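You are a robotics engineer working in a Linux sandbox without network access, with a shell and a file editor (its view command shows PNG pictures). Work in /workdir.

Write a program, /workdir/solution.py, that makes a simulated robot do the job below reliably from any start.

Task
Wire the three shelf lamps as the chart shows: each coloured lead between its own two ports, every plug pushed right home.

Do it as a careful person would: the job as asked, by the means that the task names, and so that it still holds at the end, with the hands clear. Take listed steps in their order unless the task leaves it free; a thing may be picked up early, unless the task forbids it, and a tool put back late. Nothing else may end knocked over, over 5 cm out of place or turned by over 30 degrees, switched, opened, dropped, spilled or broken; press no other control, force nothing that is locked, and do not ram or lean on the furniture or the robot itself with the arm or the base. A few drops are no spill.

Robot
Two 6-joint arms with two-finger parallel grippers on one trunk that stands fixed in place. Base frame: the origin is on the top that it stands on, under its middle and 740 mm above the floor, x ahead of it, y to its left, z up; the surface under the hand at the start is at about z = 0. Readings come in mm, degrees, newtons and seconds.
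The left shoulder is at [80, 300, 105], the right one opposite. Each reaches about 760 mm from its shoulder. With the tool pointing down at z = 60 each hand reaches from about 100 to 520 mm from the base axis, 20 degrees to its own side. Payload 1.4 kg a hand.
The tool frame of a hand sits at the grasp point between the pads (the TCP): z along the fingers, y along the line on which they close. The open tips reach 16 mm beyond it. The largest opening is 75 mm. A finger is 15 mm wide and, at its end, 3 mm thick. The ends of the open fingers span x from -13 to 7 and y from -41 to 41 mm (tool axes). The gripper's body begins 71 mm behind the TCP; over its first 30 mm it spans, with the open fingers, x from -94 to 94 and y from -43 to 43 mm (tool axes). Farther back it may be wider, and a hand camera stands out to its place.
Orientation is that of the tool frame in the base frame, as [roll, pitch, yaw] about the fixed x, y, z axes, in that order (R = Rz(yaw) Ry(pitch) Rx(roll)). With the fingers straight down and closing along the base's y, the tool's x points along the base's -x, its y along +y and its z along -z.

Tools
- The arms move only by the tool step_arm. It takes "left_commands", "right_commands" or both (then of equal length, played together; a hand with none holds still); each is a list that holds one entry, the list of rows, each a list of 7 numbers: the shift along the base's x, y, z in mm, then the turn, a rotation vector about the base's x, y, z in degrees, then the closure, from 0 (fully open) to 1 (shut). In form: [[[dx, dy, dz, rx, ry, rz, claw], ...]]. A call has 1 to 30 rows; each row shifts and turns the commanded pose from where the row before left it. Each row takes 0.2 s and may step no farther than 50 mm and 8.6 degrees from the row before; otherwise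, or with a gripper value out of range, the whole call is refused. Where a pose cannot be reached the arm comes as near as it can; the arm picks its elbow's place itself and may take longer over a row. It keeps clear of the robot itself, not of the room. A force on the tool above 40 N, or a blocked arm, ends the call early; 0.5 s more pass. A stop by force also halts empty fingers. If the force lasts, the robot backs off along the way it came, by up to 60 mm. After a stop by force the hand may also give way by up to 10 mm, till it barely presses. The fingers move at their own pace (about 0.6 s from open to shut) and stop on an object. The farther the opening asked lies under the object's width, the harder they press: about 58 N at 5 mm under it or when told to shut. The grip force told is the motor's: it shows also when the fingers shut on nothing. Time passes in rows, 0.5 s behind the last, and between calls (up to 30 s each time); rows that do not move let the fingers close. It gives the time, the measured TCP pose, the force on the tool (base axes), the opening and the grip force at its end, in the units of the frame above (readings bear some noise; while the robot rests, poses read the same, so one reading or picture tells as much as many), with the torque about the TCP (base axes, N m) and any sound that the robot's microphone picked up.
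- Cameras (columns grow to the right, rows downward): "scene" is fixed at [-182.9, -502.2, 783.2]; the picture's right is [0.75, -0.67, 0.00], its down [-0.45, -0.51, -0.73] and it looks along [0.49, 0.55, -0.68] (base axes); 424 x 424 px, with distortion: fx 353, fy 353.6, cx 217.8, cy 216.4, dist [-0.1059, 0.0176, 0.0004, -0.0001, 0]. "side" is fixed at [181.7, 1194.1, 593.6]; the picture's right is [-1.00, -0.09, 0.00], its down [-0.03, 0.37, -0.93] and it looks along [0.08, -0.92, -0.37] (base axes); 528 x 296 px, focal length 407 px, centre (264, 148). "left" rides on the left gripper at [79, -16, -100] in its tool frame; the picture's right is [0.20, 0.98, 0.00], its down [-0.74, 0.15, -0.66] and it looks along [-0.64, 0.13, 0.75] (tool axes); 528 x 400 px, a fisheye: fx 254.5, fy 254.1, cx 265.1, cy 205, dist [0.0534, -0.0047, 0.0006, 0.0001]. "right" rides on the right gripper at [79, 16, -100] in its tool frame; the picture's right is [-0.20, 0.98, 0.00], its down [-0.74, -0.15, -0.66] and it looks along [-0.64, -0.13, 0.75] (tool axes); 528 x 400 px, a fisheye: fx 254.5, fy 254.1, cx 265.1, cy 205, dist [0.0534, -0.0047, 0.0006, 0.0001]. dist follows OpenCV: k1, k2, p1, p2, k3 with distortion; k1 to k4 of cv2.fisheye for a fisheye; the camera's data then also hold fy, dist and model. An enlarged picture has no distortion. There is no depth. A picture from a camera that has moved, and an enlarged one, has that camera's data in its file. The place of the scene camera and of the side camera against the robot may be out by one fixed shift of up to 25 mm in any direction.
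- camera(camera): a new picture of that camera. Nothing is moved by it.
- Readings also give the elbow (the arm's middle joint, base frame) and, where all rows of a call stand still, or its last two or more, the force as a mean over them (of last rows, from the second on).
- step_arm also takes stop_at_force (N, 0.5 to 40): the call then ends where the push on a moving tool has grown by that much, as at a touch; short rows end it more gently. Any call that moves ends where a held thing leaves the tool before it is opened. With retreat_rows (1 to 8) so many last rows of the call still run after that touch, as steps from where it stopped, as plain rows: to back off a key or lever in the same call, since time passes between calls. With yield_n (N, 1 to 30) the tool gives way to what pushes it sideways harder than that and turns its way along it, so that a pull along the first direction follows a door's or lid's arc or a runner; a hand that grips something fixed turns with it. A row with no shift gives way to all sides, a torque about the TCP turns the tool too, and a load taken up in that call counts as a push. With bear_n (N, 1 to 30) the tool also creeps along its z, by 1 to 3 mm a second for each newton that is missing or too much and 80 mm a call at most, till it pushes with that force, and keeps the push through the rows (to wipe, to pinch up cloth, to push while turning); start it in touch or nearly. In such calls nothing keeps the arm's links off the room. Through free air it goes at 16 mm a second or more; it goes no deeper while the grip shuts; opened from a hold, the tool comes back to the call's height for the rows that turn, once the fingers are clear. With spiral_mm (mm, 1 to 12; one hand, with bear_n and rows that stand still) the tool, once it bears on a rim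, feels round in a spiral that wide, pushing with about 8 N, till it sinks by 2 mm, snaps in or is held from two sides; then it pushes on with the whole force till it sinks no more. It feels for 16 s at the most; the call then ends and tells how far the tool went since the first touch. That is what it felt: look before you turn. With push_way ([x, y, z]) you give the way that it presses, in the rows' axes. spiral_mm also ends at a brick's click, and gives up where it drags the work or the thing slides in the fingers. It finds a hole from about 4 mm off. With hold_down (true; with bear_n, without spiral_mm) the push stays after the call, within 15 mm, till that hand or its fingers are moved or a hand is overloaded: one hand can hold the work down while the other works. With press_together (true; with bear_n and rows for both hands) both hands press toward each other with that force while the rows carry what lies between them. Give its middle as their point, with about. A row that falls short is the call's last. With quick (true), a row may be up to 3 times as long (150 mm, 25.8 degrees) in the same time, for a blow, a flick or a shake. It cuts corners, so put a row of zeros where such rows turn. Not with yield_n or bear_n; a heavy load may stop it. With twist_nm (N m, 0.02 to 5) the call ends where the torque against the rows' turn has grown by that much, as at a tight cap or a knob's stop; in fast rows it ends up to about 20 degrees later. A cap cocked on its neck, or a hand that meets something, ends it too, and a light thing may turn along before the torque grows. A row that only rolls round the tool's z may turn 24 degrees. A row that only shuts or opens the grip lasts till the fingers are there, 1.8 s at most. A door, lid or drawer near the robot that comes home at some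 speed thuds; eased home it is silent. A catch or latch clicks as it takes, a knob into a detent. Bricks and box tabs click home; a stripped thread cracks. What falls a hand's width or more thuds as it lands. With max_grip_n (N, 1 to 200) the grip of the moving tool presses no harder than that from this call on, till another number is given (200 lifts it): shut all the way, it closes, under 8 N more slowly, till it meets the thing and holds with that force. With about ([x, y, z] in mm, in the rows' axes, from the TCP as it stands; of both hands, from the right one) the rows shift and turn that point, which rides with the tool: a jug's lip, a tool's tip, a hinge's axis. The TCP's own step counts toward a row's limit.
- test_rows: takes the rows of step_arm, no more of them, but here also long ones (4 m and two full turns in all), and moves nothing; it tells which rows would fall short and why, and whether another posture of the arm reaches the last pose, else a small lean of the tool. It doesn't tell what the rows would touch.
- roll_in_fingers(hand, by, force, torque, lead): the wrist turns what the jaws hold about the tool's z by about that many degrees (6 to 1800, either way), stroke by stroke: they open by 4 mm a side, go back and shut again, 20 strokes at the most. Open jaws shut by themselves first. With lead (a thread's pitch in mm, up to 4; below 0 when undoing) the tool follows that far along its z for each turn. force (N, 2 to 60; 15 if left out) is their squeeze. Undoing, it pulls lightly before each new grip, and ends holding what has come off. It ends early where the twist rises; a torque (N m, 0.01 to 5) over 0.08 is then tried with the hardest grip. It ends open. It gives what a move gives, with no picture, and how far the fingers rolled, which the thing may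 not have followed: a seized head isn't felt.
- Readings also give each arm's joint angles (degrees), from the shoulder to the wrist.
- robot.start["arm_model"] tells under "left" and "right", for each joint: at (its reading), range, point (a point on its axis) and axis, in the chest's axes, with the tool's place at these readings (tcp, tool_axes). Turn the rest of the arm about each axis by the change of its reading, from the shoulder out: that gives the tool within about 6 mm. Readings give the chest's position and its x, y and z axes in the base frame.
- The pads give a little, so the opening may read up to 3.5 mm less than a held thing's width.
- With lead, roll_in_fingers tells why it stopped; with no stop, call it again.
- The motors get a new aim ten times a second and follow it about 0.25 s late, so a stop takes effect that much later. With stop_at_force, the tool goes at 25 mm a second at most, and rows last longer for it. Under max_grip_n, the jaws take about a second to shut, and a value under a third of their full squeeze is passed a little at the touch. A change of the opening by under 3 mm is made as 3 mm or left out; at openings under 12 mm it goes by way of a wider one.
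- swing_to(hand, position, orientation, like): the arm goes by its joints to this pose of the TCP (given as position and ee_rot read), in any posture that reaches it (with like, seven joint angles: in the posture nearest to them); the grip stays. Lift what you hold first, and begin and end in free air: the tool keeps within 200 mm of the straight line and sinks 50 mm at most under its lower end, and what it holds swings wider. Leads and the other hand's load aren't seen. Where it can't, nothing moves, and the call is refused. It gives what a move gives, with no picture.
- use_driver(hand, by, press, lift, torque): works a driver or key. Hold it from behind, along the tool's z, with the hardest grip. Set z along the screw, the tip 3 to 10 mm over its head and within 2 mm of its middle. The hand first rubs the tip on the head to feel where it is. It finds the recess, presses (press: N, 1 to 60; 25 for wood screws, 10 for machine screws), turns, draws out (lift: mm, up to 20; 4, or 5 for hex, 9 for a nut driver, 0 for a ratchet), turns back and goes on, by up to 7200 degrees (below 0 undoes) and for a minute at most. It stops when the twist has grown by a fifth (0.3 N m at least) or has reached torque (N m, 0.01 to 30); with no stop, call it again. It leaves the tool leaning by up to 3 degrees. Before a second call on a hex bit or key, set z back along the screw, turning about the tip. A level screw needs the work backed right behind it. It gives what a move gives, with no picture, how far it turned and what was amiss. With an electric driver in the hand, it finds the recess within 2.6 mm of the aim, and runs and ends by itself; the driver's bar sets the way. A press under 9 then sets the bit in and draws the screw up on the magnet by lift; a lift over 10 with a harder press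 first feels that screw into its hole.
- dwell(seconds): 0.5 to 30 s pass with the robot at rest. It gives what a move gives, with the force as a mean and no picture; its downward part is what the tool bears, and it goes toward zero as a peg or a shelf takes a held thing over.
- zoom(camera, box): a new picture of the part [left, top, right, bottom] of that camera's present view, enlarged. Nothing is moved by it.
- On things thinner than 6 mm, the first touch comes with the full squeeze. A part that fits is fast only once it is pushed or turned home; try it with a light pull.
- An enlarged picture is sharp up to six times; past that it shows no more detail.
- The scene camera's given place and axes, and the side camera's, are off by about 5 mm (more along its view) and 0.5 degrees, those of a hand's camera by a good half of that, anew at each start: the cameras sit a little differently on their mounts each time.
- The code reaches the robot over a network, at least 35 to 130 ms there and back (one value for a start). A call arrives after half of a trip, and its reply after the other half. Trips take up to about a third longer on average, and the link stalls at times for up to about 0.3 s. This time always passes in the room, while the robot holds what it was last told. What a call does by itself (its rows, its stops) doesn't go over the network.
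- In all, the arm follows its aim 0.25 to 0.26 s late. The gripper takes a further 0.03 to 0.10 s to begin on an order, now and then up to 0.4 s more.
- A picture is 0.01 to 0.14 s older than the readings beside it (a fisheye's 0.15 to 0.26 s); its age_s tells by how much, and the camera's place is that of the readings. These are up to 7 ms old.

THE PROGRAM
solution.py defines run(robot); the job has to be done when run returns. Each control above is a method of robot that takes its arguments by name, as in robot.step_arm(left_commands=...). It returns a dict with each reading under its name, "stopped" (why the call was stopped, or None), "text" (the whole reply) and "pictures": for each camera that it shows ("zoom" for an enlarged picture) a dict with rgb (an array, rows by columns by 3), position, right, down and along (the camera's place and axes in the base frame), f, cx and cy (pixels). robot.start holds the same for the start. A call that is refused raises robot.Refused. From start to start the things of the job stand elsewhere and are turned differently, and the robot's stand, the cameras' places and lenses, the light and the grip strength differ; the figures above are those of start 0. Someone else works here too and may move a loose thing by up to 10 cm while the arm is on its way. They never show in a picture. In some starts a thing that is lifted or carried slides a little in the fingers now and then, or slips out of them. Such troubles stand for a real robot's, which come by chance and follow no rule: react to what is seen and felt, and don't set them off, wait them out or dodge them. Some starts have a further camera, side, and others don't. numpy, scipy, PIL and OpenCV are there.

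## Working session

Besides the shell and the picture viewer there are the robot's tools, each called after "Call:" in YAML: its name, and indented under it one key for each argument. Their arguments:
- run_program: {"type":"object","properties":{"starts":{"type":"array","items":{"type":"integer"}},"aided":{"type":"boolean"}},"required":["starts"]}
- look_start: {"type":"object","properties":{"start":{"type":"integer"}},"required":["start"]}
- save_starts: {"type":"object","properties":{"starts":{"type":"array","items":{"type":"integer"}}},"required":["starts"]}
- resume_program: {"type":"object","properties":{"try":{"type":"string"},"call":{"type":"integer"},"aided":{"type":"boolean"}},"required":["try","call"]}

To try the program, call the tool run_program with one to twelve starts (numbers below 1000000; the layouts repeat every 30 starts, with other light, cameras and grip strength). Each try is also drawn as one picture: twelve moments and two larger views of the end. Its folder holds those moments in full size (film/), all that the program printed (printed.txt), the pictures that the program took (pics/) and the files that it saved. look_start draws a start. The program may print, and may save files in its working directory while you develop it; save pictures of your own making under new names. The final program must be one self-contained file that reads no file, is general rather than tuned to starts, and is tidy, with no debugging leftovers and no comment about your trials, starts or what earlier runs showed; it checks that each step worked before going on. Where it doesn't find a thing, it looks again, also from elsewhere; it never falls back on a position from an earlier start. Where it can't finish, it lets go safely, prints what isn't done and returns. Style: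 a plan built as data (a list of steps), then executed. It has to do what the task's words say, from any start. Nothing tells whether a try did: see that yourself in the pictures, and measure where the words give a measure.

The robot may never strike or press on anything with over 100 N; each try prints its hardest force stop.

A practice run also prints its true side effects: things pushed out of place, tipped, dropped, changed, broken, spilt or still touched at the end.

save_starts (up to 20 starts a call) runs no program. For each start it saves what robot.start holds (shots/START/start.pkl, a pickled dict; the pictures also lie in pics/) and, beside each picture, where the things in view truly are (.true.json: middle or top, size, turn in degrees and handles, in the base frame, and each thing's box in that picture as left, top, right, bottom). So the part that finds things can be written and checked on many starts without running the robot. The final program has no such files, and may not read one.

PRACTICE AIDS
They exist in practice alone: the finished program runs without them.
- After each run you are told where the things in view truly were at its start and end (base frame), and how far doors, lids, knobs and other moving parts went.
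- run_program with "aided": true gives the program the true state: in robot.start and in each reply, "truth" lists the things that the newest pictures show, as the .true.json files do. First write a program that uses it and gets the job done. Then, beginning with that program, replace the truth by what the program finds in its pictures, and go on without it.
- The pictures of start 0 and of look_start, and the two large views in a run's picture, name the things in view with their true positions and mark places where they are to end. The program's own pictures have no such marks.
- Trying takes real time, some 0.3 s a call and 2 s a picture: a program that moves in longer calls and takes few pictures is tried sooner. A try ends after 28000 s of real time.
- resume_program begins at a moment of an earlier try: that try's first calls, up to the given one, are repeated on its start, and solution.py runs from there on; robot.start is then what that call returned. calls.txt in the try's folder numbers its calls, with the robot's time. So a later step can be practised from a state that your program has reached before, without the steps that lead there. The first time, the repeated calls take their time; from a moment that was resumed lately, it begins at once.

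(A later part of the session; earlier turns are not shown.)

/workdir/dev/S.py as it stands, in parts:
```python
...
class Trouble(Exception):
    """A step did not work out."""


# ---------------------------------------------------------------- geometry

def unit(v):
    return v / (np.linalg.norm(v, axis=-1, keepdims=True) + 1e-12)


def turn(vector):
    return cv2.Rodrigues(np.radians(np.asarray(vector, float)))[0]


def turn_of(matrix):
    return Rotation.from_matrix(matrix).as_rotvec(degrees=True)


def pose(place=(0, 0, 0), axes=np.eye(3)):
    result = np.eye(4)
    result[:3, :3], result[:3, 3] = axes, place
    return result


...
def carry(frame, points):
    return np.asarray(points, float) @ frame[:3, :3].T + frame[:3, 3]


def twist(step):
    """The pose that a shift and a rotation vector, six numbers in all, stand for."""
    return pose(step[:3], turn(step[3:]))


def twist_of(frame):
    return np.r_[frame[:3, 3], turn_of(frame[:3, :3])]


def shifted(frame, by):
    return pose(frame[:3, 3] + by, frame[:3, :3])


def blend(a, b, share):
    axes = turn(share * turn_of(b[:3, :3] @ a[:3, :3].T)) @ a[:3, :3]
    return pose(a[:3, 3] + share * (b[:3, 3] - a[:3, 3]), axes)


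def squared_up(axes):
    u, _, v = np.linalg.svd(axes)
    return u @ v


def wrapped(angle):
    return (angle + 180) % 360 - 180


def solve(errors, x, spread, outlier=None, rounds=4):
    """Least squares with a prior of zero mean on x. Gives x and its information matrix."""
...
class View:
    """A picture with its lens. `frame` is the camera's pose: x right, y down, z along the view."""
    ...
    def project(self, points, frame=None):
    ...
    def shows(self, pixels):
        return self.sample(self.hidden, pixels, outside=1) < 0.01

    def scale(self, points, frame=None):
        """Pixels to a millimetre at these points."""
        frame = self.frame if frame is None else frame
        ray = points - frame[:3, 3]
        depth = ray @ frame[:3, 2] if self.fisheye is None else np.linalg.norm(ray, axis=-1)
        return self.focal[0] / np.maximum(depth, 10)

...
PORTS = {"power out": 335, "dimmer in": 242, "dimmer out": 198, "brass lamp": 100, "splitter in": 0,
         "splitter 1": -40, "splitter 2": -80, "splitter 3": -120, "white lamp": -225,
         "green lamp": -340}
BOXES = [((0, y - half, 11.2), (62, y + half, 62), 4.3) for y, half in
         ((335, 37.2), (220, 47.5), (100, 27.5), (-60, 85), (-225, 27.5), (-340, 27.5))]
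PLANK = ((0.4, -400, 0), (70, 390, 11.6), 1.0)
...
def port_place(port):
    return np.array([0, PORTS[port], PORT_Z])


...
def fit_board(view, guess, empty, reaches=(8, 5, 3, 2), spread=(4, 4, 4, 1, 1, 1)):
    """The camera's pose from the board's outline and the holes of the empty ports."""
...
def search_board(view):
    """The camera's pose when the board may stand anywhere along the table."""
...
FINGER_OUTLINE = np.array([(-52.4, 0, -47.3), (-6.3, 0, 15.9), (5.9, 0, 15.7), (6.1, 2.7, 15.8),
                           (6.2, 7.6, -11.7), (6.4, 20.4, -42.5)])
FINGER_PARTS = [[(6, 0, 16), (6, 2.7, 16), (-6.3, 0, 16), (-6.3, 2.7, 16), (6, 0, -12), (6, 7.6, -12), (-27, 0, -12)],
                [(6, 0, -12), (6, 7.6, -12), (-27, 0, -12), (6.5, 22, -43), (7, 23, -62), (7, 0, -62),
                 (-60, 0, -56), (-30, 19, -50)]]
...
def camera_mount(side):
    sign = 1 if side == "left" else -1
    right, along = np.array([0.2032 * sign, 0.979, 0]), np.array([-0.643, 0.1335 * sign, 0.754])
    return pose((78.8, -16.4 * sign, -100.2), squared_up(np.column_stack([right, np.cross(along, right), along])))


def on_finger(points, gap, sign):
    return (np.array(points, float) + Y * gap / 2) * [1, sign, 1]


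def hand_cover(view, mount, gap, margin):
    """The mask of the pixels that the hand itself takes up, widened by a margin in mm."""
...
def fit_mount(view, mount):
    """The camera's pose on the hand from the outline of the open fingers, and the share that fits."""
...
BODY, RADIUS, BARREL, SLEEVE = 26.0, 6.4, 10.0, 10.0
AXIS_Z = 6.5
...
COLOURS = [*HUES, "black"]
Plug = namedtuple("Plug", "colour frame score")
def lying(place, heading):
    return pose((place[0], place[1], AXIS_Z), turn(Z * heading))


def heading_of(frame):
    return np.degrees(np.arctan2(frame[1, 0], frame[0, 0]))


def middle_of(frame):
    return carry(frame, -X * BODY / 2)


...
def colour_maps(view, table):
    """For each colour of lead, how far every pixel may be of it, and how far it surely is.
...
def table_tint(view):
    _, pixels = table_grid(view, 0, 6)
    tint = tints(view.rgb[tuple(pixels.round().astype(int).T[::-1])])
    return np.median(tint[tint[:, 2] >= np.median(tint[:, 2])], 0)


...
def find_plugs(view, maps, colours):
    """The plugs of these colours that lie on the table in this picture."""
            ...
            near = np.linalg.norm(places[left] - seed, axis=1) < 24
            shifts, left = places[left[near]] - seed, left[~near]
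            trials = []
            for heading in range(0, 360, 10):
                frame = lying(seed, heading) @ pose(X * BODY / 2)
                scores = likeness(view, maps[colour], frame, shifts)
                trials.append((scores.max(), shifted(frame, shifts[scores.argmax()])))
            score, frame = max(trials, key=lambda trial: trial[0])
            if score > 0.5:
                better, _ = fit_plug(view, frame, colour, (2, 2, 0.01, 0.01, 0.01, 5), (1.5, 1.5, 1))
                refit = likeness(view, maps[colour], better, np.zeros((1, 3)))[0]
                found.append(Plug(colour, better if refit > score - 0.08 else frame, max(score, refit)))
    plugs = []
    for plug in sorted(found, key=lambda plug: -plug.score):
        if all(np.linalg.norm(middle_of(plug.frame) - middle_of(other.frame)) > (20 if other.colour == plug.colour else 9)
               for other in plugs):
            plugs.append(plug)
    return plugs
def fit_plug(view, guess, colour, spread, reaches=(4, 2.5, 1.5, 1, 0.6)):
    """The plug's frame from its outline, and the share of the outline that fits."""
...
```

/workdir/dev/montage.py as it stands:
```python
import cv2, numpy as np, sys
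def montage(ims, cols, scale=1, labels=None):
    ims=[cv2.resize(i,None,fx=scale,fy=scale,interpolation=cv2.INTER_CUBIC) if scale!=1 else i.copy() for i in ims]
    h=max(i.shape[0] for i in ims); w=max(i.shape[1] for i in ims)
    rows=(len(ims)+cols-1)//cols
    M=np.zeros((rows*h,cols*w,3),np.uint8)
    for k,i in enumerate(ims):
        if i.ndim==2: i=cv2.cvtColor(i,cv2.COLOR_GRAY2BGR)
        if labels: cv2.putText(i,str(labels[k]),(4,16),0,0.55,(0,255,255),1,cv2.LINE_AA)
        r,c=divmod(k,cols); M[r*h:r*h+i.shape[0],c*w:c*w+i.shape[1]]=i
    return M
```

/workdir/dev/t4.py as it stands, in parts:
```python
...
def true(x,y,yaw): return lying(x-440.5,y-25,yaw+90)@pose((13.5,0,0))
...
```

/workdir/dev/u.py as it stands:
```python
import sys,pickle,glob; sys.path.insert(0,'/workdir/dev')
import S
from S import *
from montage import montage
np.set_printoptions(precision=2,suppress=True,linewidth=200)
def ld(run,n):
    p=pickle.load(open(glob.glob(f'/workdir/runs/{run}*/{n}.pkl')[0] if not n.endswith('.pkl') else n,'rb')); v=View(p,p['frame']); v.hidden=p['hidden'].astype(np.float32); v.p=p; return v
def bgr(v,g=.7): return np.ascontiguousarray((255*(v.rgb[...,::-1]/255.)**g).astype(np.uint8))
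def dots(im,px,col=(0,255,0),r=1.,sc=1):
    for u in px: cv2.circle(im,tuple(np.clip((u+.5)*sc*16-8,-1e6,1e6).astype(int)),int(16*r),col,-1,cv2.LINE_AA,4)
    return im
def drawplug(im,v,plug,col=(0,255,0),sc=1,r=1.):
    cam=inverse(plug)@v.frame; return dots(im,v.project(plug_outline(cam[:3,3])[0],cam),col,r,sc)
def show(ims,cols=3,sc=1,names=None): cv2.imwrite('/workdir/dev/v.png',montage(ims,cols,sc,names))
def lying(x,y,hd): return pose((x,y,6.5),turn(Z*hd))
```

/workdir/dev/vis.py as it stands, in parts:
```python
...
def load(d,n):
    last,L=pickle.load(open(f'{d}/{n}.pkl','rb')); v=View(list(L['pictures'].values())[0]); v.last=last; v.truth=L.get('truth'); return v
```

```bash
cd /workdir; cat > src/e_arm.py <<'E'


# ---------------------------------------------------------------- the arms

FRICTION = np.array([0.4, 1.0, 1.0, 1.15, 0.85, 0.9])           # degrees that a joint trails its aim
STIFFNESS = np.radians([80, 80, 80, 10, 10, 10]) * 1000         # N mm to a degree
TURNING = [0, 1, 3, 4, 5, 6]
DOWN = np.diag([-1.0, 1.0, -1.0])


def leaning(place, heading, lean):
    """The tool's pose with the fingers pointing down, and forward along this heading by the lean."""
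    return pose(place, turn(Z * heading) @ turn(-Y * lean) @ DOWN)


class Chain:
    """The kinematics of one arm in the robot's base frame."""

    def __init__(self, model, chest):
        self.rest = np.array(model["at"])[TURNING]
        self.low, self.high = np.array(model["range"])[TURNING].T
        self.points = np.array(model["point"])[TURNING] + chest
        self.axes = unit(np.array(model["axis"])[TURNING])
        self.tool = pose(np.add(model["tcp"], chest), squared_up(np.transpose(model["tool_axes"])))

    def links(self, joints):
        """The tool's pose, and a point on each joint's axis with that axis."""
        frame, pivots, axes = np.eye(4), [], []
        for axis, point, angle in zip(self.axes, self.points, joints - self.rest):
            pivots.append(carry(frame, point))
            axes.append(frame[:3, :3] @ axis)
            swing = turn(axis * angle)
            frame = frame @ pose(point - swing @ point, swing)
        return frame @ self.tool, np.array(pivots), np.array(axes)

    def forward(self, joints):
        return self.links(joints)[0]

    def slopes(self, joints, point=(0, 0, 0)):
        """The tool's pose, and how a point of it shifts and turns with each joint."""
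        tool, pivots, axes = self.links(joints)
        return tool, np.vstack([np.radians(np.cross(axes, carry(tool, point) - pivots)).T, axes.T])

    def inverse(self, goal, joints=None):
        if joints is None:
            out = carry(goal, -166 * Z) - self.points[0]
            bearing = np.degrees(np.arctan2(out[1], out[0]))
            joints = np.array([-bearing, 15, 100, 50, 90, wrapped(heading_of(goal @ pose(axes=turn(Z * 90))) - 90 - bearing)])
        for _ in range(25):
            tool, slopes = self.slopes(joints)
            error = np.r_[goal[:3, 3] - tool[:3, 3], turn_of(goal[:3, :3] @ tool[:3, :3].T)]
            if np.abs(error).max() < 0.005:
                return joints
            step = np.linalg.lstsq(slopes, error, rcond=1e-4)[0]
            joints = joints + step * min(1, 20 / np.abs(step).max())
        return None

    def margin(self, joints):
        """Degrees left to the nearest limit, or to the stretched elbow."""
        return -np.inf if joints is None else min((joints - self.low).min(), (self.high - joints).min(), joints[2] - 25)


class Arm:
    """One arm with its camera. It learns from its pictures of the board where it truly is."""

    def __init__(self, robot, side):
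        self.robot, self.side = robot, side
        self.chain = Chain(robot.start["arm_model"][side], robot.start["chest position"])
        self.read(robot.start)
        self.aim, self.bias = self.chain.forward(self.joints), np.zeros(6)
        self.gap, self.held = 75.0, None
        self.mount = camera_mount(side)
        self.stand, self.errors, self.fixes = np.eye(4), np.zeros(18), []
        self.local, self.local_joints = np.zeros(6), self.joints

    def read(self, reply):
        self.reply = reply  #dbg
        told = np.array(reply[self.side + "_joint angles"])[TURNING]
        axes = Rotation.from_euler("xyz", reply[self.side + "_ee_rot"], degrees=True).as_matrix()
        joints = self.chain.inverse(pose(reply[self.side + "_position"], axes), told)
        self.joints = told if joints is None else joints
        self.opening = reply[self.side + "_finger_gap"]

    # ---- where the tool truly is

    def base(self, errors=None):
        errors = self.errors if errors is None else errors
        return pose((*errors[:2], 0), turn(Z * errors[2])) @ self.stand

    def modelled(self, joints, errors):
        """The tool's pose with the base's place, joint offsets, sag and a last twist put right."""
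        sag = np.r_[0, errors[9:12], 0, 0] * (joints - self.chain.rest) / 100
        return self.base(errors) @ self.chain.forward(joints + errors[3:9] + sag) @ twist(errors[12:])

    def tool(self, joints=None):
        joints = self.joints if joints is None else joints
        fade = np.exp(-0.5 * np.sum(((joints - self.local_joints) / 20) ** 2))
        return self.modelled(joints, self.errors) @ twist(fade * self.local)

    def joints_for(self, goal, near=None):
        """The joint readings at which the tool truly has this pose, or None if it is out of reach."""
        back = inverse(self.base())
        joints = self.chain.inverse(back @ goal) if near is None else near
        for _ in range(3):
            if joints is not None:
                joints = self.chain.inverse(back @ goal @ inverse(back @ self.tool(joints)) @ self.chain.forward(joints), joints)
        return joints if self.chain.margin(joints) > 3 else None

    def learn(self, fix):
        slack = np.diag(np.square([0.6, 0.6, 0.6, 0.2, 0.2, 0.2]))
        weight = np.linalg.cholesky(np.linalg.inv(np.linalg.inv(fix.information) + slack)).T
        self.fixes = self.fixes[:6] + self.fixes[6:][-20:] + [(self.joints, inverse(fix.frame), weight)]
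        spread = [30, 30, 5] + [2] * 6 + [1.5] * 3 + [1.5] * 3 + [0.5] * 3

        def errors(x):
            return np.concatenate([w @ twist_of(seen @ self.modelled(joints, x) @ self.mount)
                                   for joints, seen, w in self.fixes])

        self.errors, _ = solve(errors, self.errors, spread, outlier=3, rounds=2 if len(self.fixes) > 4 else 6)
        camera = self.modelled(self.joints, self.errors) @ self.mount
        step = np.linalg.solve(fix.information + np.linalg.inv(4 * slack),
                               fix.information @ twist_of(inverse(camera) @ fix.frame))
        self.local, self.local_joints = twist_of(self.mount @ twist(step) @ inverse(self.mount)), self.joints

    # ---- pictures

    def view(self, picture, margin=1.0):
        view = View(picture, self.tool() @ self.mount)
        gap = self.opening if self.held is None else 2 * RADIUS
        view.hidden = np.maximum(view.hidden, hand_cover(view, self.mount, gap, margin))
        return view

    def look(self):
        self.wide = self.view(self.robot.camera(camera=self.side)["pictures"][self.side])
        return self.wide

    def zoom(self, place, width):
        """An enlarged picture of this many millimetres around a place."""
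        frame = self.tool() @ self.mount
        half = np.clip(self.wide.scale(place, frame) * width / 2, 40, 150)
        middle = np.clip(self.wide.project(place, frame), half, self.wide.size - half)
        box = [int(round(k)) for k in (*(middle - half), *(middle + half))]
        return self.view(self.robot.zoom(camera=self.side, box=box)["pictures"]["zoom"], 0.3)

    # ---- moving

    def play(self, aims, gap=None):
        """Send the motors through these joint angles. Gives the robot's replies as text."""
        self.gap = self.gap if gap is None else gap
        claw = float(np.clip(1 - self.gap / 75, 0, 1))
        rows, aim = [], self.aim
        for goal in (self.chain.forward(joints + self.bias) for joints in aims):
            size = max(np.linalg.norm(goal[:3, 3] - aim[:3, 3]) / 45,
                       np.linalg.norm(turn_of(goal[:3, :3] @ aim[:3, :3].T)) / 8)
            for left in range(int(size) + 1, 0, -1):
                part = blend(aim, goal, 1 / left)
                shift = np.round(part[:3, 3] - aim[:3, 3], 1)
                swing = np.round(turn_of(part[:3, :3] @ aim[:3, :3].T), 1)
                aim = pose(aim[:3, 3] + shift, turn(swing) @ aim[:3, :3])
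                rows.append(([*shift.tolist(), *swing.tolist(), claw], aim))
        text = ""
        for first in range(0, len(rows), 30):
            batch = rows[first:first + 30]
            reply = self.robot.step_arm(**{self.side + "_commands": [[row for row, _ in batch]]})
            self.read(reply)
            self.aim, text = batch[-1][1], text + reply["text"]
            trace(self, reply)  #dbg
            if reply["stopped"] or "out of reach" in reply["text"]:
                self.aim, self.bias = self.chain.forward(self.joints), np.zeros(6)
                raise Stopped(f"the {self.side} arm did not get there: {reply['stopped'] or 'out of reach'}", text)
        return text

    def line(self, joints, goal, step):
        """Joint angles along a straight line of the tool from these angles on, or None."""
        start, path = self.tool(joints), [joints]
        size = max(np.linalg.norm(goal[:3, 3] - start[:3, 3]) / step,
                   np.linalg.norm(turn_of(goal[:3, :3] @ start[:3, :3].T)) / min(7, step / 3))
        for share in np.linspace(0, 1, int(size) + 2)[1:]:
            path.append(self.joints_for(blend(start, goal, share), path[-1]))
            if path[-1] is None:
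                return None
        return path[1:]

    def led(self, path):
        """The aims for a path, each joint led ahead by its friction."""
        lead, aims = np.zeros(6), []
        for before, joints in zip([self.joints, *path], path):
            lead = np.clip(lead + 8 * (joints - before), -FRICTION, FRICTION)
            aims.append(joints + 0.8 * lead)
        return aims

    def move(self, goal, step=30, gap=None):
        path = self.line(self.joints, goal, step)
        if path is None:
            raise Trouble(f"the {self.side} arm can't go that way")
        self.play(self.led(path) + path[-1:], gap)

    def settle(self, goal, within=1.2, tries=3):
        """Come to rest at a pose close by. Swinging the aims ever less leaves no friction standing."""
        joints = self.joints_for(goal, self.joints)
        if joints is None:
            raise Trouble(f"the {self.side} arm can't reach there")
        sizes = [*np.repeat([1.3, -1.15, 1.0, -0.85, 0.7, -0.5], 2), 0]
        for _ in range(tries):
            self.play([joints + size * FRICTION * [1, 1, -1, 1, 1, 1] for size in sizes])
            self.bias += 0.6 * np.clip(joints - self.joints, -2, 2)
            if np.linalg.norm(self.tool()[:3, 3] - goal[:3, 3]) < within:
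                break

    def strain(self, joints, force):
        """How far the aims have to lead to press on the held plug with this force."""
        slopes = self.chain.slopes(joints, self.held[:3, 3])[1][:3]
        return slopes.T @ (force @ self.base()[:3, :3]) * np.degrees(1) / STIFFNESS

    def grip(self, gap):
        self.play([self.joints] * 4, gap)
E
python3 - <<'E'
s=open('/workdir/src/a_base.py').read()
s=s.replace('''    """A step did not work out."""
''','''    """A step did not work out."""


class Stopped(Trouble):
    """A move ended before its last row."""

    def __init__(self, why, text):
        super().__init__(why)
        self.text = text
''')
s=s.replace('''def wrapped(angle):''','''def heading_of(frame):
    return np.degrees(np.arctan2(frame[1, 0], frame[0, 0]))


def wrapped(angle):''')
open('/workdir/src/a_base.py','w').write(s)
s=open('/workdir/src/d_plug.py').read()
s=s.replace('''def heading_of(frame):
    return np.degrees(np.arctan2(frame[1, 0], frame[0, 0]))


''','')
s=s.replace('''            if score > 0.5:
''','''            whole = carry(frame, [(BARREL, 0, 0), (-BODY - SLEEVE - 6, 0, 0), (-BODY / 2, 0, 0)])
            if score > 0.55 and view.shows(view.project(whole)).all():
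''')
open('/workdir/src/d_plug.py','w').write(s)
E
cat > src/f_room.py <<'E'


# ---------------------------------------------------------------- keeping clear

def spaced(corners, pitch):
    """Points along the lines between all of these corners."""
    corners = np.array(corners, float)
    return np.vstack([np.linspace(a, b, int(np.linalg.norm(b - a) / pitch) + 2)
                      for k, a in enumerate(corners) for b in corners[k + 1:]])


FINGER_SKIN = np.vstack([spaced(FINGER_PARTS[0], 7), spaced(FINGER_PARTS[1], 14),
                         spaced([(-52, 0, -47), (-52, 18, -50), (-94, 0, -66), (-94, 18, -66)], 10)])
HAND_SKIN = np.vstack([spaced([(x, y, z) for x in (-94, 20) for y in (-43, 43) for z in (-71, -101)], 16),
                       spaced([(x, y, z) for x in (60, 97) for y in (-38, 38) for z in (-88, -130)], 16),
                       spaced([(x, y, z) for x in (-35, 35) for y in (-35, 35) for z in (-101, -200)], 25)])
FIXTURES = [(low, high) for low, high, _ in BOXES + [PLANK]] + [
    ((15, 205, 62), (50, 235, 80)), ((85, -700, 0), (400, 700, 400))] + [
    ((12, PORTS[port] - 24, 62), (70, PORTS[port] + 24, 129)) for port in PORTS if "lamp" in port]


def clearance(arm, joints, gap, taken):
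    """How far the hand stays from the table, the board, the plugs in it and the robot's own feet."""
    tool, base = arm.tool(joints), arm.base()
    fingers = carry(tool, np.vstack([on_finger(FINGER_SKIN, gap, sign) for sign in (1, -1)]))
    hand = carry(tool, HAND_SKIN)
    points = np.vstack([fingers, hand])
    boxes = FIXTURES + [((-45, PORTS[port] - 7, 25), (0, PORTS[port] + 7, 41)) for port in taken]
    low, high = np.array(boxes).transpose(1, 0, 2)[:, :, None]
    room = np.linalg.norm(np.maximum(0, np.maximum(low - points, points - high)), axis=2).min()
    feet = carry(base, [(60, 300, 0), (60, -300, 0), (0, 0, 0)])[:, None, :2]
    wrist = carry(base, arm.chain.links(joints)[1][3:5])
    sides = min(points[:, 1].min(), wrist[:, 1].min() - 40) - (PLANK[0][1] - 190)
    return min(room, sides, hand[:, 2].min() - 15, fingers[:, 2].min() + 10,
               np.linalg.norm(points[:, :2] - feet, axis=2).min() - 70)


def stance(arm, tool, gap, taken, room=4):
    """The joint angles for this pose of the tool if it is within reach and clear, else None."""
    joints = arm.joints_for(tool)
    return joints if joints is not None and clearance(arm, joints, gap, taken) > room else None


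def route(arm, goal, taken, height=75):
    """A clear way for the tool to a pose: up, across and down."""
    start, end = arm.tool(), arm.joints_for(goal)
    if end is None:
        raise Trouble(f"the {arm.side} arm can't reach there")
    gap = max(arm.gap, arm.opening)
    needed = min(8, *(clearance(arm, joints, gap, taken) - 1.5 for joints in (arm.joints, end)))
    for rise, back in ((0, 0), (0, 40), (30, 0), (30, 60), (60, 30), (-30, 0), (0, 100)):
        first, last = (shifted(tool, [min(0, -30 - back - tool[0, 3]) * (back > 0), 0, max(0, height + rise - tool[2, 3])])
                       for tool in (start, goal))
        up, over = arm.line(arm.joints, first, 20), arm.joints_for(last, end)
        down = None if up is None or over is None else arm.line(over, goal, 20)
        if down is None:
            continue
        steps = int(max(np.abs(over - up[-1]).max() / 5, np.linalg.norm(first[:3, 3] - last[:3, 3]) / 35)) + 2
        for across in (arm.line(up[-1], last, 35), list(np.linspace(up[-1], over, steps)[1:])):
            if across is not None and np.abs(across[-1] - over).max() < 1 and all(
                    clearance(arm, joints, gap, taken) > needed for joints in up + across + down):
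                return up + across + down
    raise Trouble(f"the {arm.side} arm has no clear way")
E
cat > src/h_job.py <<'E'


# ---------------------------------------------------------------- the job

LEAN = 35.0
GRIP_AT = 16.0                  # where the pads take a plug, behind its body's front face
TIP_Z = 2.5                     # the fingertips' height over the table in a grasp
OPEN = 28.0
PUSH = 24.0
Grasp = namedtuple("Grasp", "arm lean backward along direct")


def grasp_pose(frame, lean, backward=False, along=GRIP_AT, tip_z=TIP_Z):
    """The tool's pose that has the ends of its pads on a plug that lies in this frame."""
    tool = leaning((0, 0, 0), heading_of(frame) + 180 * backward, lean)
    corners = carry(tool, FINGER_OUTLINE[1:3])
    touch = carry(tool, FINGER_OUTLINE[1:3].mean(0)) if abs(lean) < 10 else corners[corners[:, 2].argmin()] + (
        tool[:3, 1] @ turn(Z * 90)) * np.sign(lean) * 2
    place = carry(frame, -X * along) - touch
    place[2] = frame[2, 3] - AXIS_Z + tip_z - corners[:, 2].min()
    return shifted(tool, place)


def seated_frame(port, depth=0.0):
    return pose(port_place(port) + X * depth)


class Job:
    def __init__(self, robot):
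        self.robot = robot
        self.arms = [Arm(robot, side) for side in ("left", "right")]
        self.active = None
        self.table = {}
        self.seated = {}
        self.sightings = []
        self.views = []

    # ---- moving about

    def use(self, arm):
        """Only one arm is out at a time."""
        if self.active not in (None, arm):
            self.park(self.active)
        self.active = arm

    def go(self, arm, goal, gap=None, height=75):
        self.use(arm)
        path = route(arm, goal, self.seated, height)
        arm.play(arm.led(path) + path[-1:], gap)

    def park(self, arm):
        place = carry(arm.base(), (250, arm.chain.points[0, 1] * 1.1, 125))
        self.go(arm, leaning(place, 0, 8))
        self.active = None

    # ---- seeing

    def observe(self, arm, spread=(4, 4, 4, 1, 1, 1), reaches=(8, 5, 3, 2)):
        """Take a picture, and put the arm's idea of its own place right by the board in it."""
        view = arm.look()
        fix = fit_board(view, view.frame, [port for port in PORTS if port not in self.seated], reaches, spread)
        view.fixed = fix is not None and fix.share > 0.5
        note("  fix", fix and twist_of(inverse(view.frame) @ fix.frame), fix and round(fix.share, 2), fix and len(fix.ports))  #dbg
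        if view.fixed:
            arm.learn(fix)
            view.frame = arm.tool() @ arm.mount
        keep(view, "w", arm)  #dbg
        return view

    def scan(self, arm, colours=COLOURS):
        """The loose plugs in a new picture. They are noted for later searches too."""
        view = self.observe(arm)
        if view.frame[2, 3] > 150 or arm.side not in self.table:
            self.table[arm.side] = table_tint(view)
        view.maps = colour_maps(view, self.table[arm.side])
        self.views = self.views[-5:] + [view]
        inserted = view.project(np.reshape([middle_of(seated_frame(port)) for port in self.seated], (-1, 3)))
        plugs = [plug for plug in find_plugs(view, view.maps, colours) if plug.score > 0.62 and all(
            np.linalg.norm(view.project(middle_of(plug.frame)) - pixel) > 10 * view.scale(plug.frame[:3, 3]) for pixel in inserted)]
        self.sightings = plugs + [old for old in self.sightings if old.colour not in colours or not (
            view.shows(view.project(carry(old.frame, [(20, 0, 0), (-55, 0, 0), (-13, 20, 0), (-13, -20, 0)]))).all()
            and view.scale(old.frame[:3, 3]) > 0.9 or any(
                plug.colour == old.colour and np.linalg.norm(plug.frame[:3, 3] - old.frame[:3, 3]) < 30 for plug in plugs))]
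        note("  seen", *[f"{p.colour[:3]}{p.frame[:2, 3]}{heading_of(p.frame):.0f}/{p.score:.2f}" for p in plugs])  #dbg
        return plugs

    def look_down_on(self, spot, height=100):
        """Bring a camera steeply over a spot of the table. Gives the arm, or None if none gets there."""
        def distance(arm):
            return np.linalg.norm(carry(arm.base(), arm.chain.points[0])[:2] - spot[:2]) - 150 * (arm is self.active)

        for arm in sorted(self.arms, key=distance):
            out = spot[:2] - carry(arm.base(), arm.chain.points[0])[:2]
            bearing = np.degrees(np.arctan2(out[1], out[0]))
            for lean, ahead, heading in ((0, 10, 0), (0, -20, 0), (8, -20, bearing), (0, 50, bearing), (18, -50, bearing)):
                place = np.r_[spot[:2], height] + turn(Z * heading) @ X * ahead
                place[0] = min(place[0], -40)
                tool = leaning(place, heading, lean)
                if stance(arm, tool, OPEN, self.seated, 12) is not None:
                    self.go(arm, tool, OPEN)
                    return arm
        return None

    # ---- first steps

    def find_board(self):
        for arm in self.arms:
            arm.wide = view = arm.view(self.robot.start["pictures"][arm.side], 4)
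            camera, view.frame = view.frame, shifted(view.frame, -450 * X)
            fix = search_board(view)
            arm.stand = pose((*(fix.frame[:2, 3] - camera[:2, 3]), 0))
            note(arm.side, "board", arm.stand[:2, 3], round(fix.share, 2))  #dbg
            arm.first = arm.joints, fix

    def train(self, arm):
        """Learn how the camera sits on the hand, and the arm's errors from several views of the board."""
        inward = -np.sign(arm.chain.points[0, 1])
        home = carry(arm.base(), (250, -300 * inward, 125))
        self.go(arm, leaning(home, 0, 0))
        picture = self.robot.camera(camera=arm.side)["pictures"][arm.side]
        arm.mount, share = fit_mount(View(picture), arm.mount)
        keep(View(picture), "m", arm)  #dbg
        note(arm.side, "mount", twist_of(inverse(camera_mount(arm.side)) @ arm.mount), share)  #dbg
        now, (arm.joints, fix) = arm.joints, arm.first
        arm.learn(fix)
        arm.joints = now
        for x, y, z, heading, lean in ((-130, -250, 90, 20, 30), (-110, -130, 70, -25, 35), (-190, 0, 130, 0, 5), (-190, -280, 130, 0, 5)):
            self.go(arm, leaning((x, y * inward + 0.5 * arm.stand[1, 3], z), heading * inward, lean), OPEN)
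            if lean > 20:
                self.observe(arm, (8, 8, 8, 2, 2, 2), (14, 10, 6, 4, 3, 2))
            else:
                self.scan(arm)
        note(arm.side, "errors", arm.errors)  #dbg

    # ---- taking a plug

    def locate(self, colour, port):
        """A loose plug of this colour, freshly seen from above."""
        goal = port_place(port)
        grid = [np.array([x, y, 0.]) for x in (-80, -200) for y in range(-480, 481, 160)]
        tried = []
        for _ in range(24):
            known = sorted((middle_of(plug.frame) for plug in self.sightings if plug.colour == colour),
                           key=lambda spot: np.linalg.norm(spot - goal))
            spots = [spot for spot in known if all(np.linalg.norm(spot - old) > 15 for old in tried)] + [
                spot for spot in sorted(grid, key=lambda spot: np.linalg.norm(spot - goal))
                if all(np.linalg.norm(spot - old) > 50 for old in tried)]
            if not spots:
                break
            tried.append(spots[0])
            arm = self.look_down_on(spots[0])
            plugs = [plug for plug in self.scan(arm) if plug.colour == colour] if arm else []
            plugs = [plug for plug in plugs if np.linalg.norm(middle_of(plug.frame) - spots[0]) < 90]
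            if plugs:
                return min(plugs, key=lambda plug: np.linalg.norm(middle_of(plug.frame) - spots[0]))
        raise Trouble(f"no loose {colour} plug was found")

    def fits(self, arm, held, port):
        """Whether this arm can put a plug that it holds like this into the port."""
        return all(stance(arm, seated_frame(port, depth) @ inverse(held), OPEN, self.seated, 2) is not None
                   for depth in (0, -30))

    def grasps(self, frame, port):
        """The ways to take a plug that lies like this, those that lead straight to the port first."""
        def awkward(arm):
            shoulder = carry(arm.base(), arm.chain.points[0])
            return max(np.linalg.norm(place - shoulder) for place in (frame[:3, 3], port_place(port))) - 60 * (arm is self.active)

        choices = [(lean, False, True) for lean in (LEAN, LEAN + 6, LEAN - 7)]
        choices += [(lean, backward, False) for lean in (20, 0, LEAN, -20, -LEAN) for backward in (False, True)]
        for direct in (True, False):
            for arm in sorted(self.arms, key=awkward):
                for lean, backward, _ in (choice for choice in choices if choice[2] == direct):
                    tool = grasp_pose(frame, lean, backward)
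                    if all(stance(arm, shifted(tool, Z * up), OPEN, self.seated) is not None for up in (0, 45)) and (
                            not direct or self.fits(arm, inverse(tool) @ frame, port)):
                        yield Grasp(arm, lean, backward, GRIP_AT, direct)

    def take(self, plug, grasp):
        arm, frame = grasp.arm, plug.frame
        for _ in range(3):
            tool = grasp_pose(frame, *grasp[1:4])
            self.go(arm, shifted(tool, Z * 28), OPEN, 60 if np.linalg.norm(arm.tool()[:2, 3] - tool[:2, 3]) > 30 else 0)
            seen = [other.frame for other in self.scan(arm, [plug.colour])
                    if np.linalg.norm(middle_of(other.frame) - middle_of(frame)) < 25]
            if not seen:
                raise Trouble(f"the {plug.colour} plug is no longer there")
            change, frame = twist_of(inverse(frame) @ seen[0]), seen[0]
            note("  hover", change)  #dbg
            if np.hypot(*change[:2]) < 8 and abs(change[5]) < 12:
                break
        tool = grasp_pose(frame, *grasp[1:4])
        arm.move(shifted(tool, Z * 3), 8)
        arm.settle(tool)
        view = arm.zoom(middle_of(frame), 55)
        closer, share = fit_plug(view, frame, plug.colour, (3, 3, 1, 0.01, 1.5, 5))
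        keep(view, "g", arm, plug=closer, guess=frame, colour=plug.colour)  #dbg
        note("  down", twist_of(inverse(tool) @ arm.tool()), "plug", twist_of(inverse(frame) @ closer), round(share, 2))  #dbg
        frame = closer if share > 0.5 else frame
        held = inverse(arm.tool()) @ frame
        sideways = unit(held[:3, 0] * [1, 0, 1])
        held = pose(held[:3, 3] * [1, 0, 1], np.column_stack([sideways, np.sign(held[1, 1]) * Y, np.cross(sideways, np.sign(held[1, 1]) * Y)]))
        self.views = []
        arm.grip(0)
        arm.held = held
        note("  shut", arm.opening)  #dbg
        if not 9 < arm.opening < 13.5:
            raise Trouble(f"the fingers did not shut on the {plug.colour} plug alone")
        self.sightings = [old for old in self.sightings if old.colour != plug.colour
                          or np.linalg.norm(old.frame[:3, 3] - frame[:3, 3]) > 25]

    def measure_hold(self, arm, colour):
        """Put right how the plug sits in the fingers."""
        if arm.opening < 8:
            raise Trouble(f"the {colour} plug slipped out")
        guess = arm.tool() @ arm.held
        view = arm.zoom(middle_of(guess), 45)
        frame, share = fit_plug(view, guess, colour, (2, 0.7, 2, 0.01, 3, 1.5))
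        keep(view, "h", arm, plug=frame, guess=guess, colour=colour)  #dbg
        note("  hold", twist_of(inverse(guess) @ frame), round(share, 2))  #dbg
        if share > 0.5:
            arm.held = inverse(arm.tool()) @ frame

    # ---- putting it down or in

    def lay_aside(self, arm, colour, port):
        """Lay the held plug where it can be taken straight to its port."""
        goal = port_place(port)
        tied = [port_place(other) for other, lead in self.seated.items() if lead == colour]
        places = [(x, y, heading) for x in (-100, -130, -160) for y in np.arange(-300, 301, 30) + goal[1]
                  for heading in range(-150, 181, 30) if all(np.hypot(x - end[0], y - end[1]) < 270 for end in tied)]
        places.sort(key=lambda place: 0.4 * abs(place[1] - goal[1]) + abs(place[2]) + 0.3 * abs(place[0] + 110))
        fallback = None
        for x, y, heading in places:
            frame = lying((x, y), heading)
            tool = shifted(frame, Z * 1.5) @ inverse(arm.held)
            if stance(arm, tool, OPEN, self.seated, 8) is not None and stance(arm, shifted(tool, Z * 45), OPEN, self.seated) is not None:
                fallback = fallback or (frame, tool)
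                if next(self.grasps(frame, port), Grasp(*[False] * 5)).direct:
                    fallback = frame, tool
                    break
        if fallback is None:
            raise Trouble(f"there is no place for the {colour} plug")
        frame, tool = fallback
        note("  lay", frame[:2, 3], heading_of(frame))  #dbg
        self.go(arm, tool)
        self.let_go(arm)
        self.sightings.insert(0, Plug(colour, frame, 1))

    def let_go(self, arm):
        arm.held, self.views = None, []
        arm.grip(OPEN)
        arm.move(shifted(arm.tool(), Z * 35))

    def line_up(self, arm, port, offset):
        """Run the plug's tip up to the hole until it gets there in line. Gives the aims' lead."""
        short = BARREL + 3
        goal = seated_frame(port, -short) @ pose(offset) @ inverse(arm.held)
        end, lead = arm.joints_for(goal, arm.joints), np.zeros(6)
        start = arm.joints_for(shifted(goal, -12 * X), arm.joints)
        if end is None or start is None:
            raise Trouble(f"the {arm.side} arm can't reach {port}")
        way = np.where(end >= start, 1.0, -1.0)
        start = end - way * np.maximum(np.abs(end - start), 0.7)
        lead = 0.8 * way * FRICTION
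        for _ in range(5):
            arm.play([start + lead - 1.6 * way * FRICTION] * 3 + list(np.linspace(start, end, 7) + lead))
            miss = carry(arm.tool() @ arm.held, X * BARREL) - port_place(port) - offset
            note("  line", miss)  #dbg
            if np.hypot(*miss[1:]) < 0.7 and abs(miss[0] + 3) < 2:
                break
            lead += 0.75 * (end - arm.joints)
        return end, lead

    def push_home(self, arm, port, end, lead):
        """Press the plug straight in with a growing force. Gives whether it snapped home."""
        home = arm.joints_for(seated_frame(port, -2) @ inverse(arm.held), end)
        text = arm.play(list(np.linspace(end, home, 8)[1:] + lead))
        note("  touch", (arm.tool() @ arm.held)[:3, 3] - port_place(port))  #dbg
        force = 0
        try:
            for top in (8, 14, 17, 20, PUSH):
                text += arm.play([home + lead / 2 + arm.strain(home, X * f) for f in np.linspace(force, top, int((top - force) / 1.4) + 2)[1:]])
                force = top
                note("  push", top, (arm.tool() @ arm.held)[:3, 3] - port_place(port), "snap" in text)  #dbg
                if "snap" in text:
                    break
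            arm.play([home + arm.strain(home, X * f) for f in np.linspace(force, 0, 6)[1:]])
        except Stopped as stop:
            text += stop.text
        note("  eased", (arm.tool() @ arm.held)[:3, 3] - port_place(port), "snap" in text)  #dbg
        return "snap" in text

    def insert(self, arm, colour, port):
        for attempt, offset in enumerate(((0, 0, 0), (0, 0, 0), (0, 0, 1.5), (0, 0, -1.5), (0, 1.5, 0), (0, -1.5, 0))):
            front = seated_frame(port, -BARREL - 14) @ inverse(arm.held)
            if attempt:
                arm.move(front, 6)
            else:
                self.go(arm, front)
            arm.settle(front, 2.5, 2)
            self.observe(arm)
            self.measure_hold(arm, colour)
            if self.push_home(arm, port, *self.line_up(arm, port, np.array(offset, float))):
                at = arm.joints
                arm.play([at + arm.strain(at, -X * f) for f in (2, 4, 4)])
                note("  pull", (arm.tool() @ arm.held)[:3, 3] - port_place(port))  #dbg
                arm.play([at] * 2)
                self.seated[port] = colour
                arm.held, self.views = None, []
                arm.grip(OPEN - 4)
                arm.move(shifted(arm.tool(), [-6, 0, 40]), 15)
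                self.observe(arm)  #dbg
                keep(arm.zoom(middle_of(seated_frame(port)), 60), "s", arm, plug=seated_frame(port), colour=colour)  #dbg
                return
        raise Trouble(f"the {colour} plug did not go into {port}")

    def recover(self):
        """After trouble: lay down what is held, and lift the hand clear."""
        arm = self.active
        if arm is None:
            return
        if arm.held is not None and arm.opening > 3 and (arm.tool() @ arm.held)[2, 3] > AXIS_Z + 5:
            plug = arm.tool() @ arm.held
            back = min(0, -70 - plug[0, 3])
            arm.move(shifted(arm.tool(), X * back), 10)
            arm.move(shifted(arm.tool(), Z * (AXIS_Z + 2 - plug[2, 3])), 10)
        self.let_go(arm)
        arm.settle(arm.tool(), 3, 2)

    def connect(self, colour, ports):
        """Put this lead's plugs into its ports, the shorter way first."""
        def way(port):
            return min((np.linalg.norm(plug.frame[:3, 3] - port_place(port)) for plug in self.sightings
                        if plug.colour == colour), default=0)

        for _ in range(10):
            empty = [port for port in ports if port not in self.seated]
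            if not empty:
                return
            port = min(empty, key=way)
            try:
                note("==", colour, port)  #dbg
                plug = self.locate(colour, port)
                grasp = next(self.grasps(plug.frame, port), None)
                if grasp is None:
                    raise Trouble(f"the {colour} plug lies out of reach")
                note("  grasp", grasp.arm.side, grasp[1:])  #dbg
                self.take(plug, grasp)
                (self.insert if grasp.direct else self.lay_aside)(grasp.arm, colour, port)
            except Trouble as trouble:
                note("!! ", trouble)  #dbg
                self.recover()


def run(robot):
    job = Job(robot)
    job.find_board()
    for arm in job.arms:
        job.train(arm)
    for colour, ports in (("red", ("power out", "dimmer in")), ("blue", ("dimmer out", "splitter in")), ("black", ("brass lamp", "splitter 2")),
                          ("orange", ("splitter 3", "green lamp")), ("yellow", ("splitter 1", "white lamp"))):
        job.connect(colour, ports)
    job.park(job.active)
    print("seated", len(job.seated))
E
cat > dev/dbg.py <<'E'


import pickle, time as _time
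np.set_printoptions(precision=1, suppress=True, linewidth=200)
_S = dict(n=0, t=0, calls=0, truth=None, log=open('log.txt', 'w'))
def note(*a):
    print(f"{_S['t']:5.0f} c{_S['calls']}", *a, file=_S['log'], flush=True)
    if str(a[0]).startswith('!!'): print(f"{_S['t']:.0f}", *a)
def keep(view, kind, arm, **more):
    _S['n'] += 1; name = f"{_S['n']:03d}{kind}"
    print(f"{_S['t']:5.0f} c{_S['calls']}", '    pic', name, file=_S['log'], flush=True)
    pickle.dump(dict(rgb=view.rgb.astype(np.uint8), f=view.focal[0], fy=view.focal[1], cx=view.centre[0] + .5, cy=view.centre[1] + .5,
                     model='fisheye' if view.fisheye is not None else None, dist=view.fisheye, frame=view.frame, hidden=view.hidden > .5,
                     mount=arm.mount, side=arm.side, gap=arm.opening, held=arm.held, joints=arm.joints, truth=_S['truth'], **more), open(name + '.pkl', 'wb'))
def trace(arm, L):
    _S['t'] = L['time']
    extra = [l for l in L['text'].split('\n') if not l.startswith(('right_', 'chest', 'left_', 'time')) and 'joints allow' not in l]
    F = L[arm.side + '_contact_force']
    if extra or np.linalg.norm(F) > 14: note('    ~', arm.side[0], arm.tool()[:3, 3], 'F', F, extra or '')
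class _Spy:
    def __init__(s, r): s.r = r; s.start = r.start; s.Refused = r.Refused
    def __getattr__(s, k):
        def f(**a):
            _S['calls'] += 1; L = getattr(s.r, k)(**a)
            if L.get('truth'): _S['truth'] = L['truth']
            return L
        return f
_run = run
def run(robot): _run(_Spy(robot))
E
cat > dev/mk.sh <<'E'
cd /workdir; cat src/[a-z]_*.py > dev/all.py
grep -v '#dbg$' dev/all.py > dev/S.py
if [ "$1" = final ]; then cp dev/S.py solution.py; elif [ "$1" = dbg ]; then cat dev/all.py dev/dbg.py $2 > solution.py; fi
E
sh dev/mk.sh dbg; cat > dev/t7.py <<'E'
from u import *
import json,time,collections
BY=[25,-75,125,25,25,25,125,25,-75,-75,-25,-75,-25,-25,-75,-25,25,75,25,25,75,75,75,25,-75,25,25,25,75,25]
W={"red": ("power out", "dimmer in"), "blue": ("dimmer out", "splitter in"),"black": ("brass lamp", "splitter 2"),"orange": ("splitter 3", "green lamp"),"yellow": ("splitter 1", "white lamp")}
C=collections.Counter(); t0=time.time()
print(twist_of(inverse(pose(axes=DOWN))@grasp_pose(lying((0,0),0),35)),grasp_pose(lying((0,0),0),35)[:3,3],grasp_pose(lying((0,0),0),35,True)[:3,3],grasp_pose(lying((0,0),0),-20)[:3,3])
for s in range(30):
    class R: start=pickle.load(open(f'../shots/{s}/start.pkl','rb'))
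    j=Job(R)
    for a in j.arms: a.stand=pose((-440.5,-BY[s],0))
    for t in json.load(open(f'../shots/{s}/pics/000_scene.true.json'))['things']:
        if 'plug' not in t['name']: continue
        g=lying((t['centre'][0]-440.5,t['centre'][1]-BY[s]),t['yaw']+90)@pose((13,0,0)); c=t['name'].split()[0]
        for p in W[c]:
            G=next(j.grasps(g,p),None); C[G and (G.direct,G.lean)]+=1
            if not G or not G.direct: print(s,c,p,t['centre'],t['yaw']+90,G and (G.arm.side,G[1:]))
print(C,time.time()-t0)
E
cd dev; sed -i '/^def lying/d' u.py; python3 t7.py
```

```text
[ 22.17  -0.   -18.74   0.   -35.     0.  ] [-22.17  -0.    18.74] [-9.83 -0.   18.74] [-14.48   0.    19.6 ]
0 blue dimmer out [284.0, 269.0, 7.0] -19.0 ('left', (20, False, 16.0, False))
0 blue splitter in [284.0, 269.0, 7.0] -19.0 ('left', (20, False, 16.0, False))
5 yellow splitter 1 [264.0, -341.0, 6.0] -35.0 ('right', (0, False, 16.0, False))
5 yellow white lamp [264.0, -341.0, 6.0] -35.0 ('right', (0, False, 16.0, False))
6 orange green lamp [396.0, 166.0, 7.0] -19.0 ('left', (20, False, 16.0, False))
12 yellow splitter 1 [267.0, -297.0, 7.0] -23.0 ('right', (0, False, 16.0, False))
12 yellow white lamp [267.0, -297.0, 7.0] -23.0 ('right', (0, False, 16.0, False))
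20 black brass lamp [384.0, -157.0, 7.0] 11.0 ('left', (-35.0, True, 16.0, False))
21 orange green lamp [366.0, 119.0, 6.0] -32.0 ('left', (20, False, 16.0, False))
21 orange green lamp [250.0, 73.0, 7.0] -49.0 ('right', (0, False, 16.0, False))
28 blue dimmer out [254.0, 314.0, 7.0] 37.0 ('left', (0, False, 16.0, False))
28 blue splitter in [254.0, 314.0, 7.0] 37.0 ('left', (0, False, 16.0, False))
Counter({(True, 35.0): 585, (False, 0): 7, (False, 20): 4, (True, 28.0): 2, (True, 41.0): 1, (False, -35.0): 1}) 16.264001846313477
```

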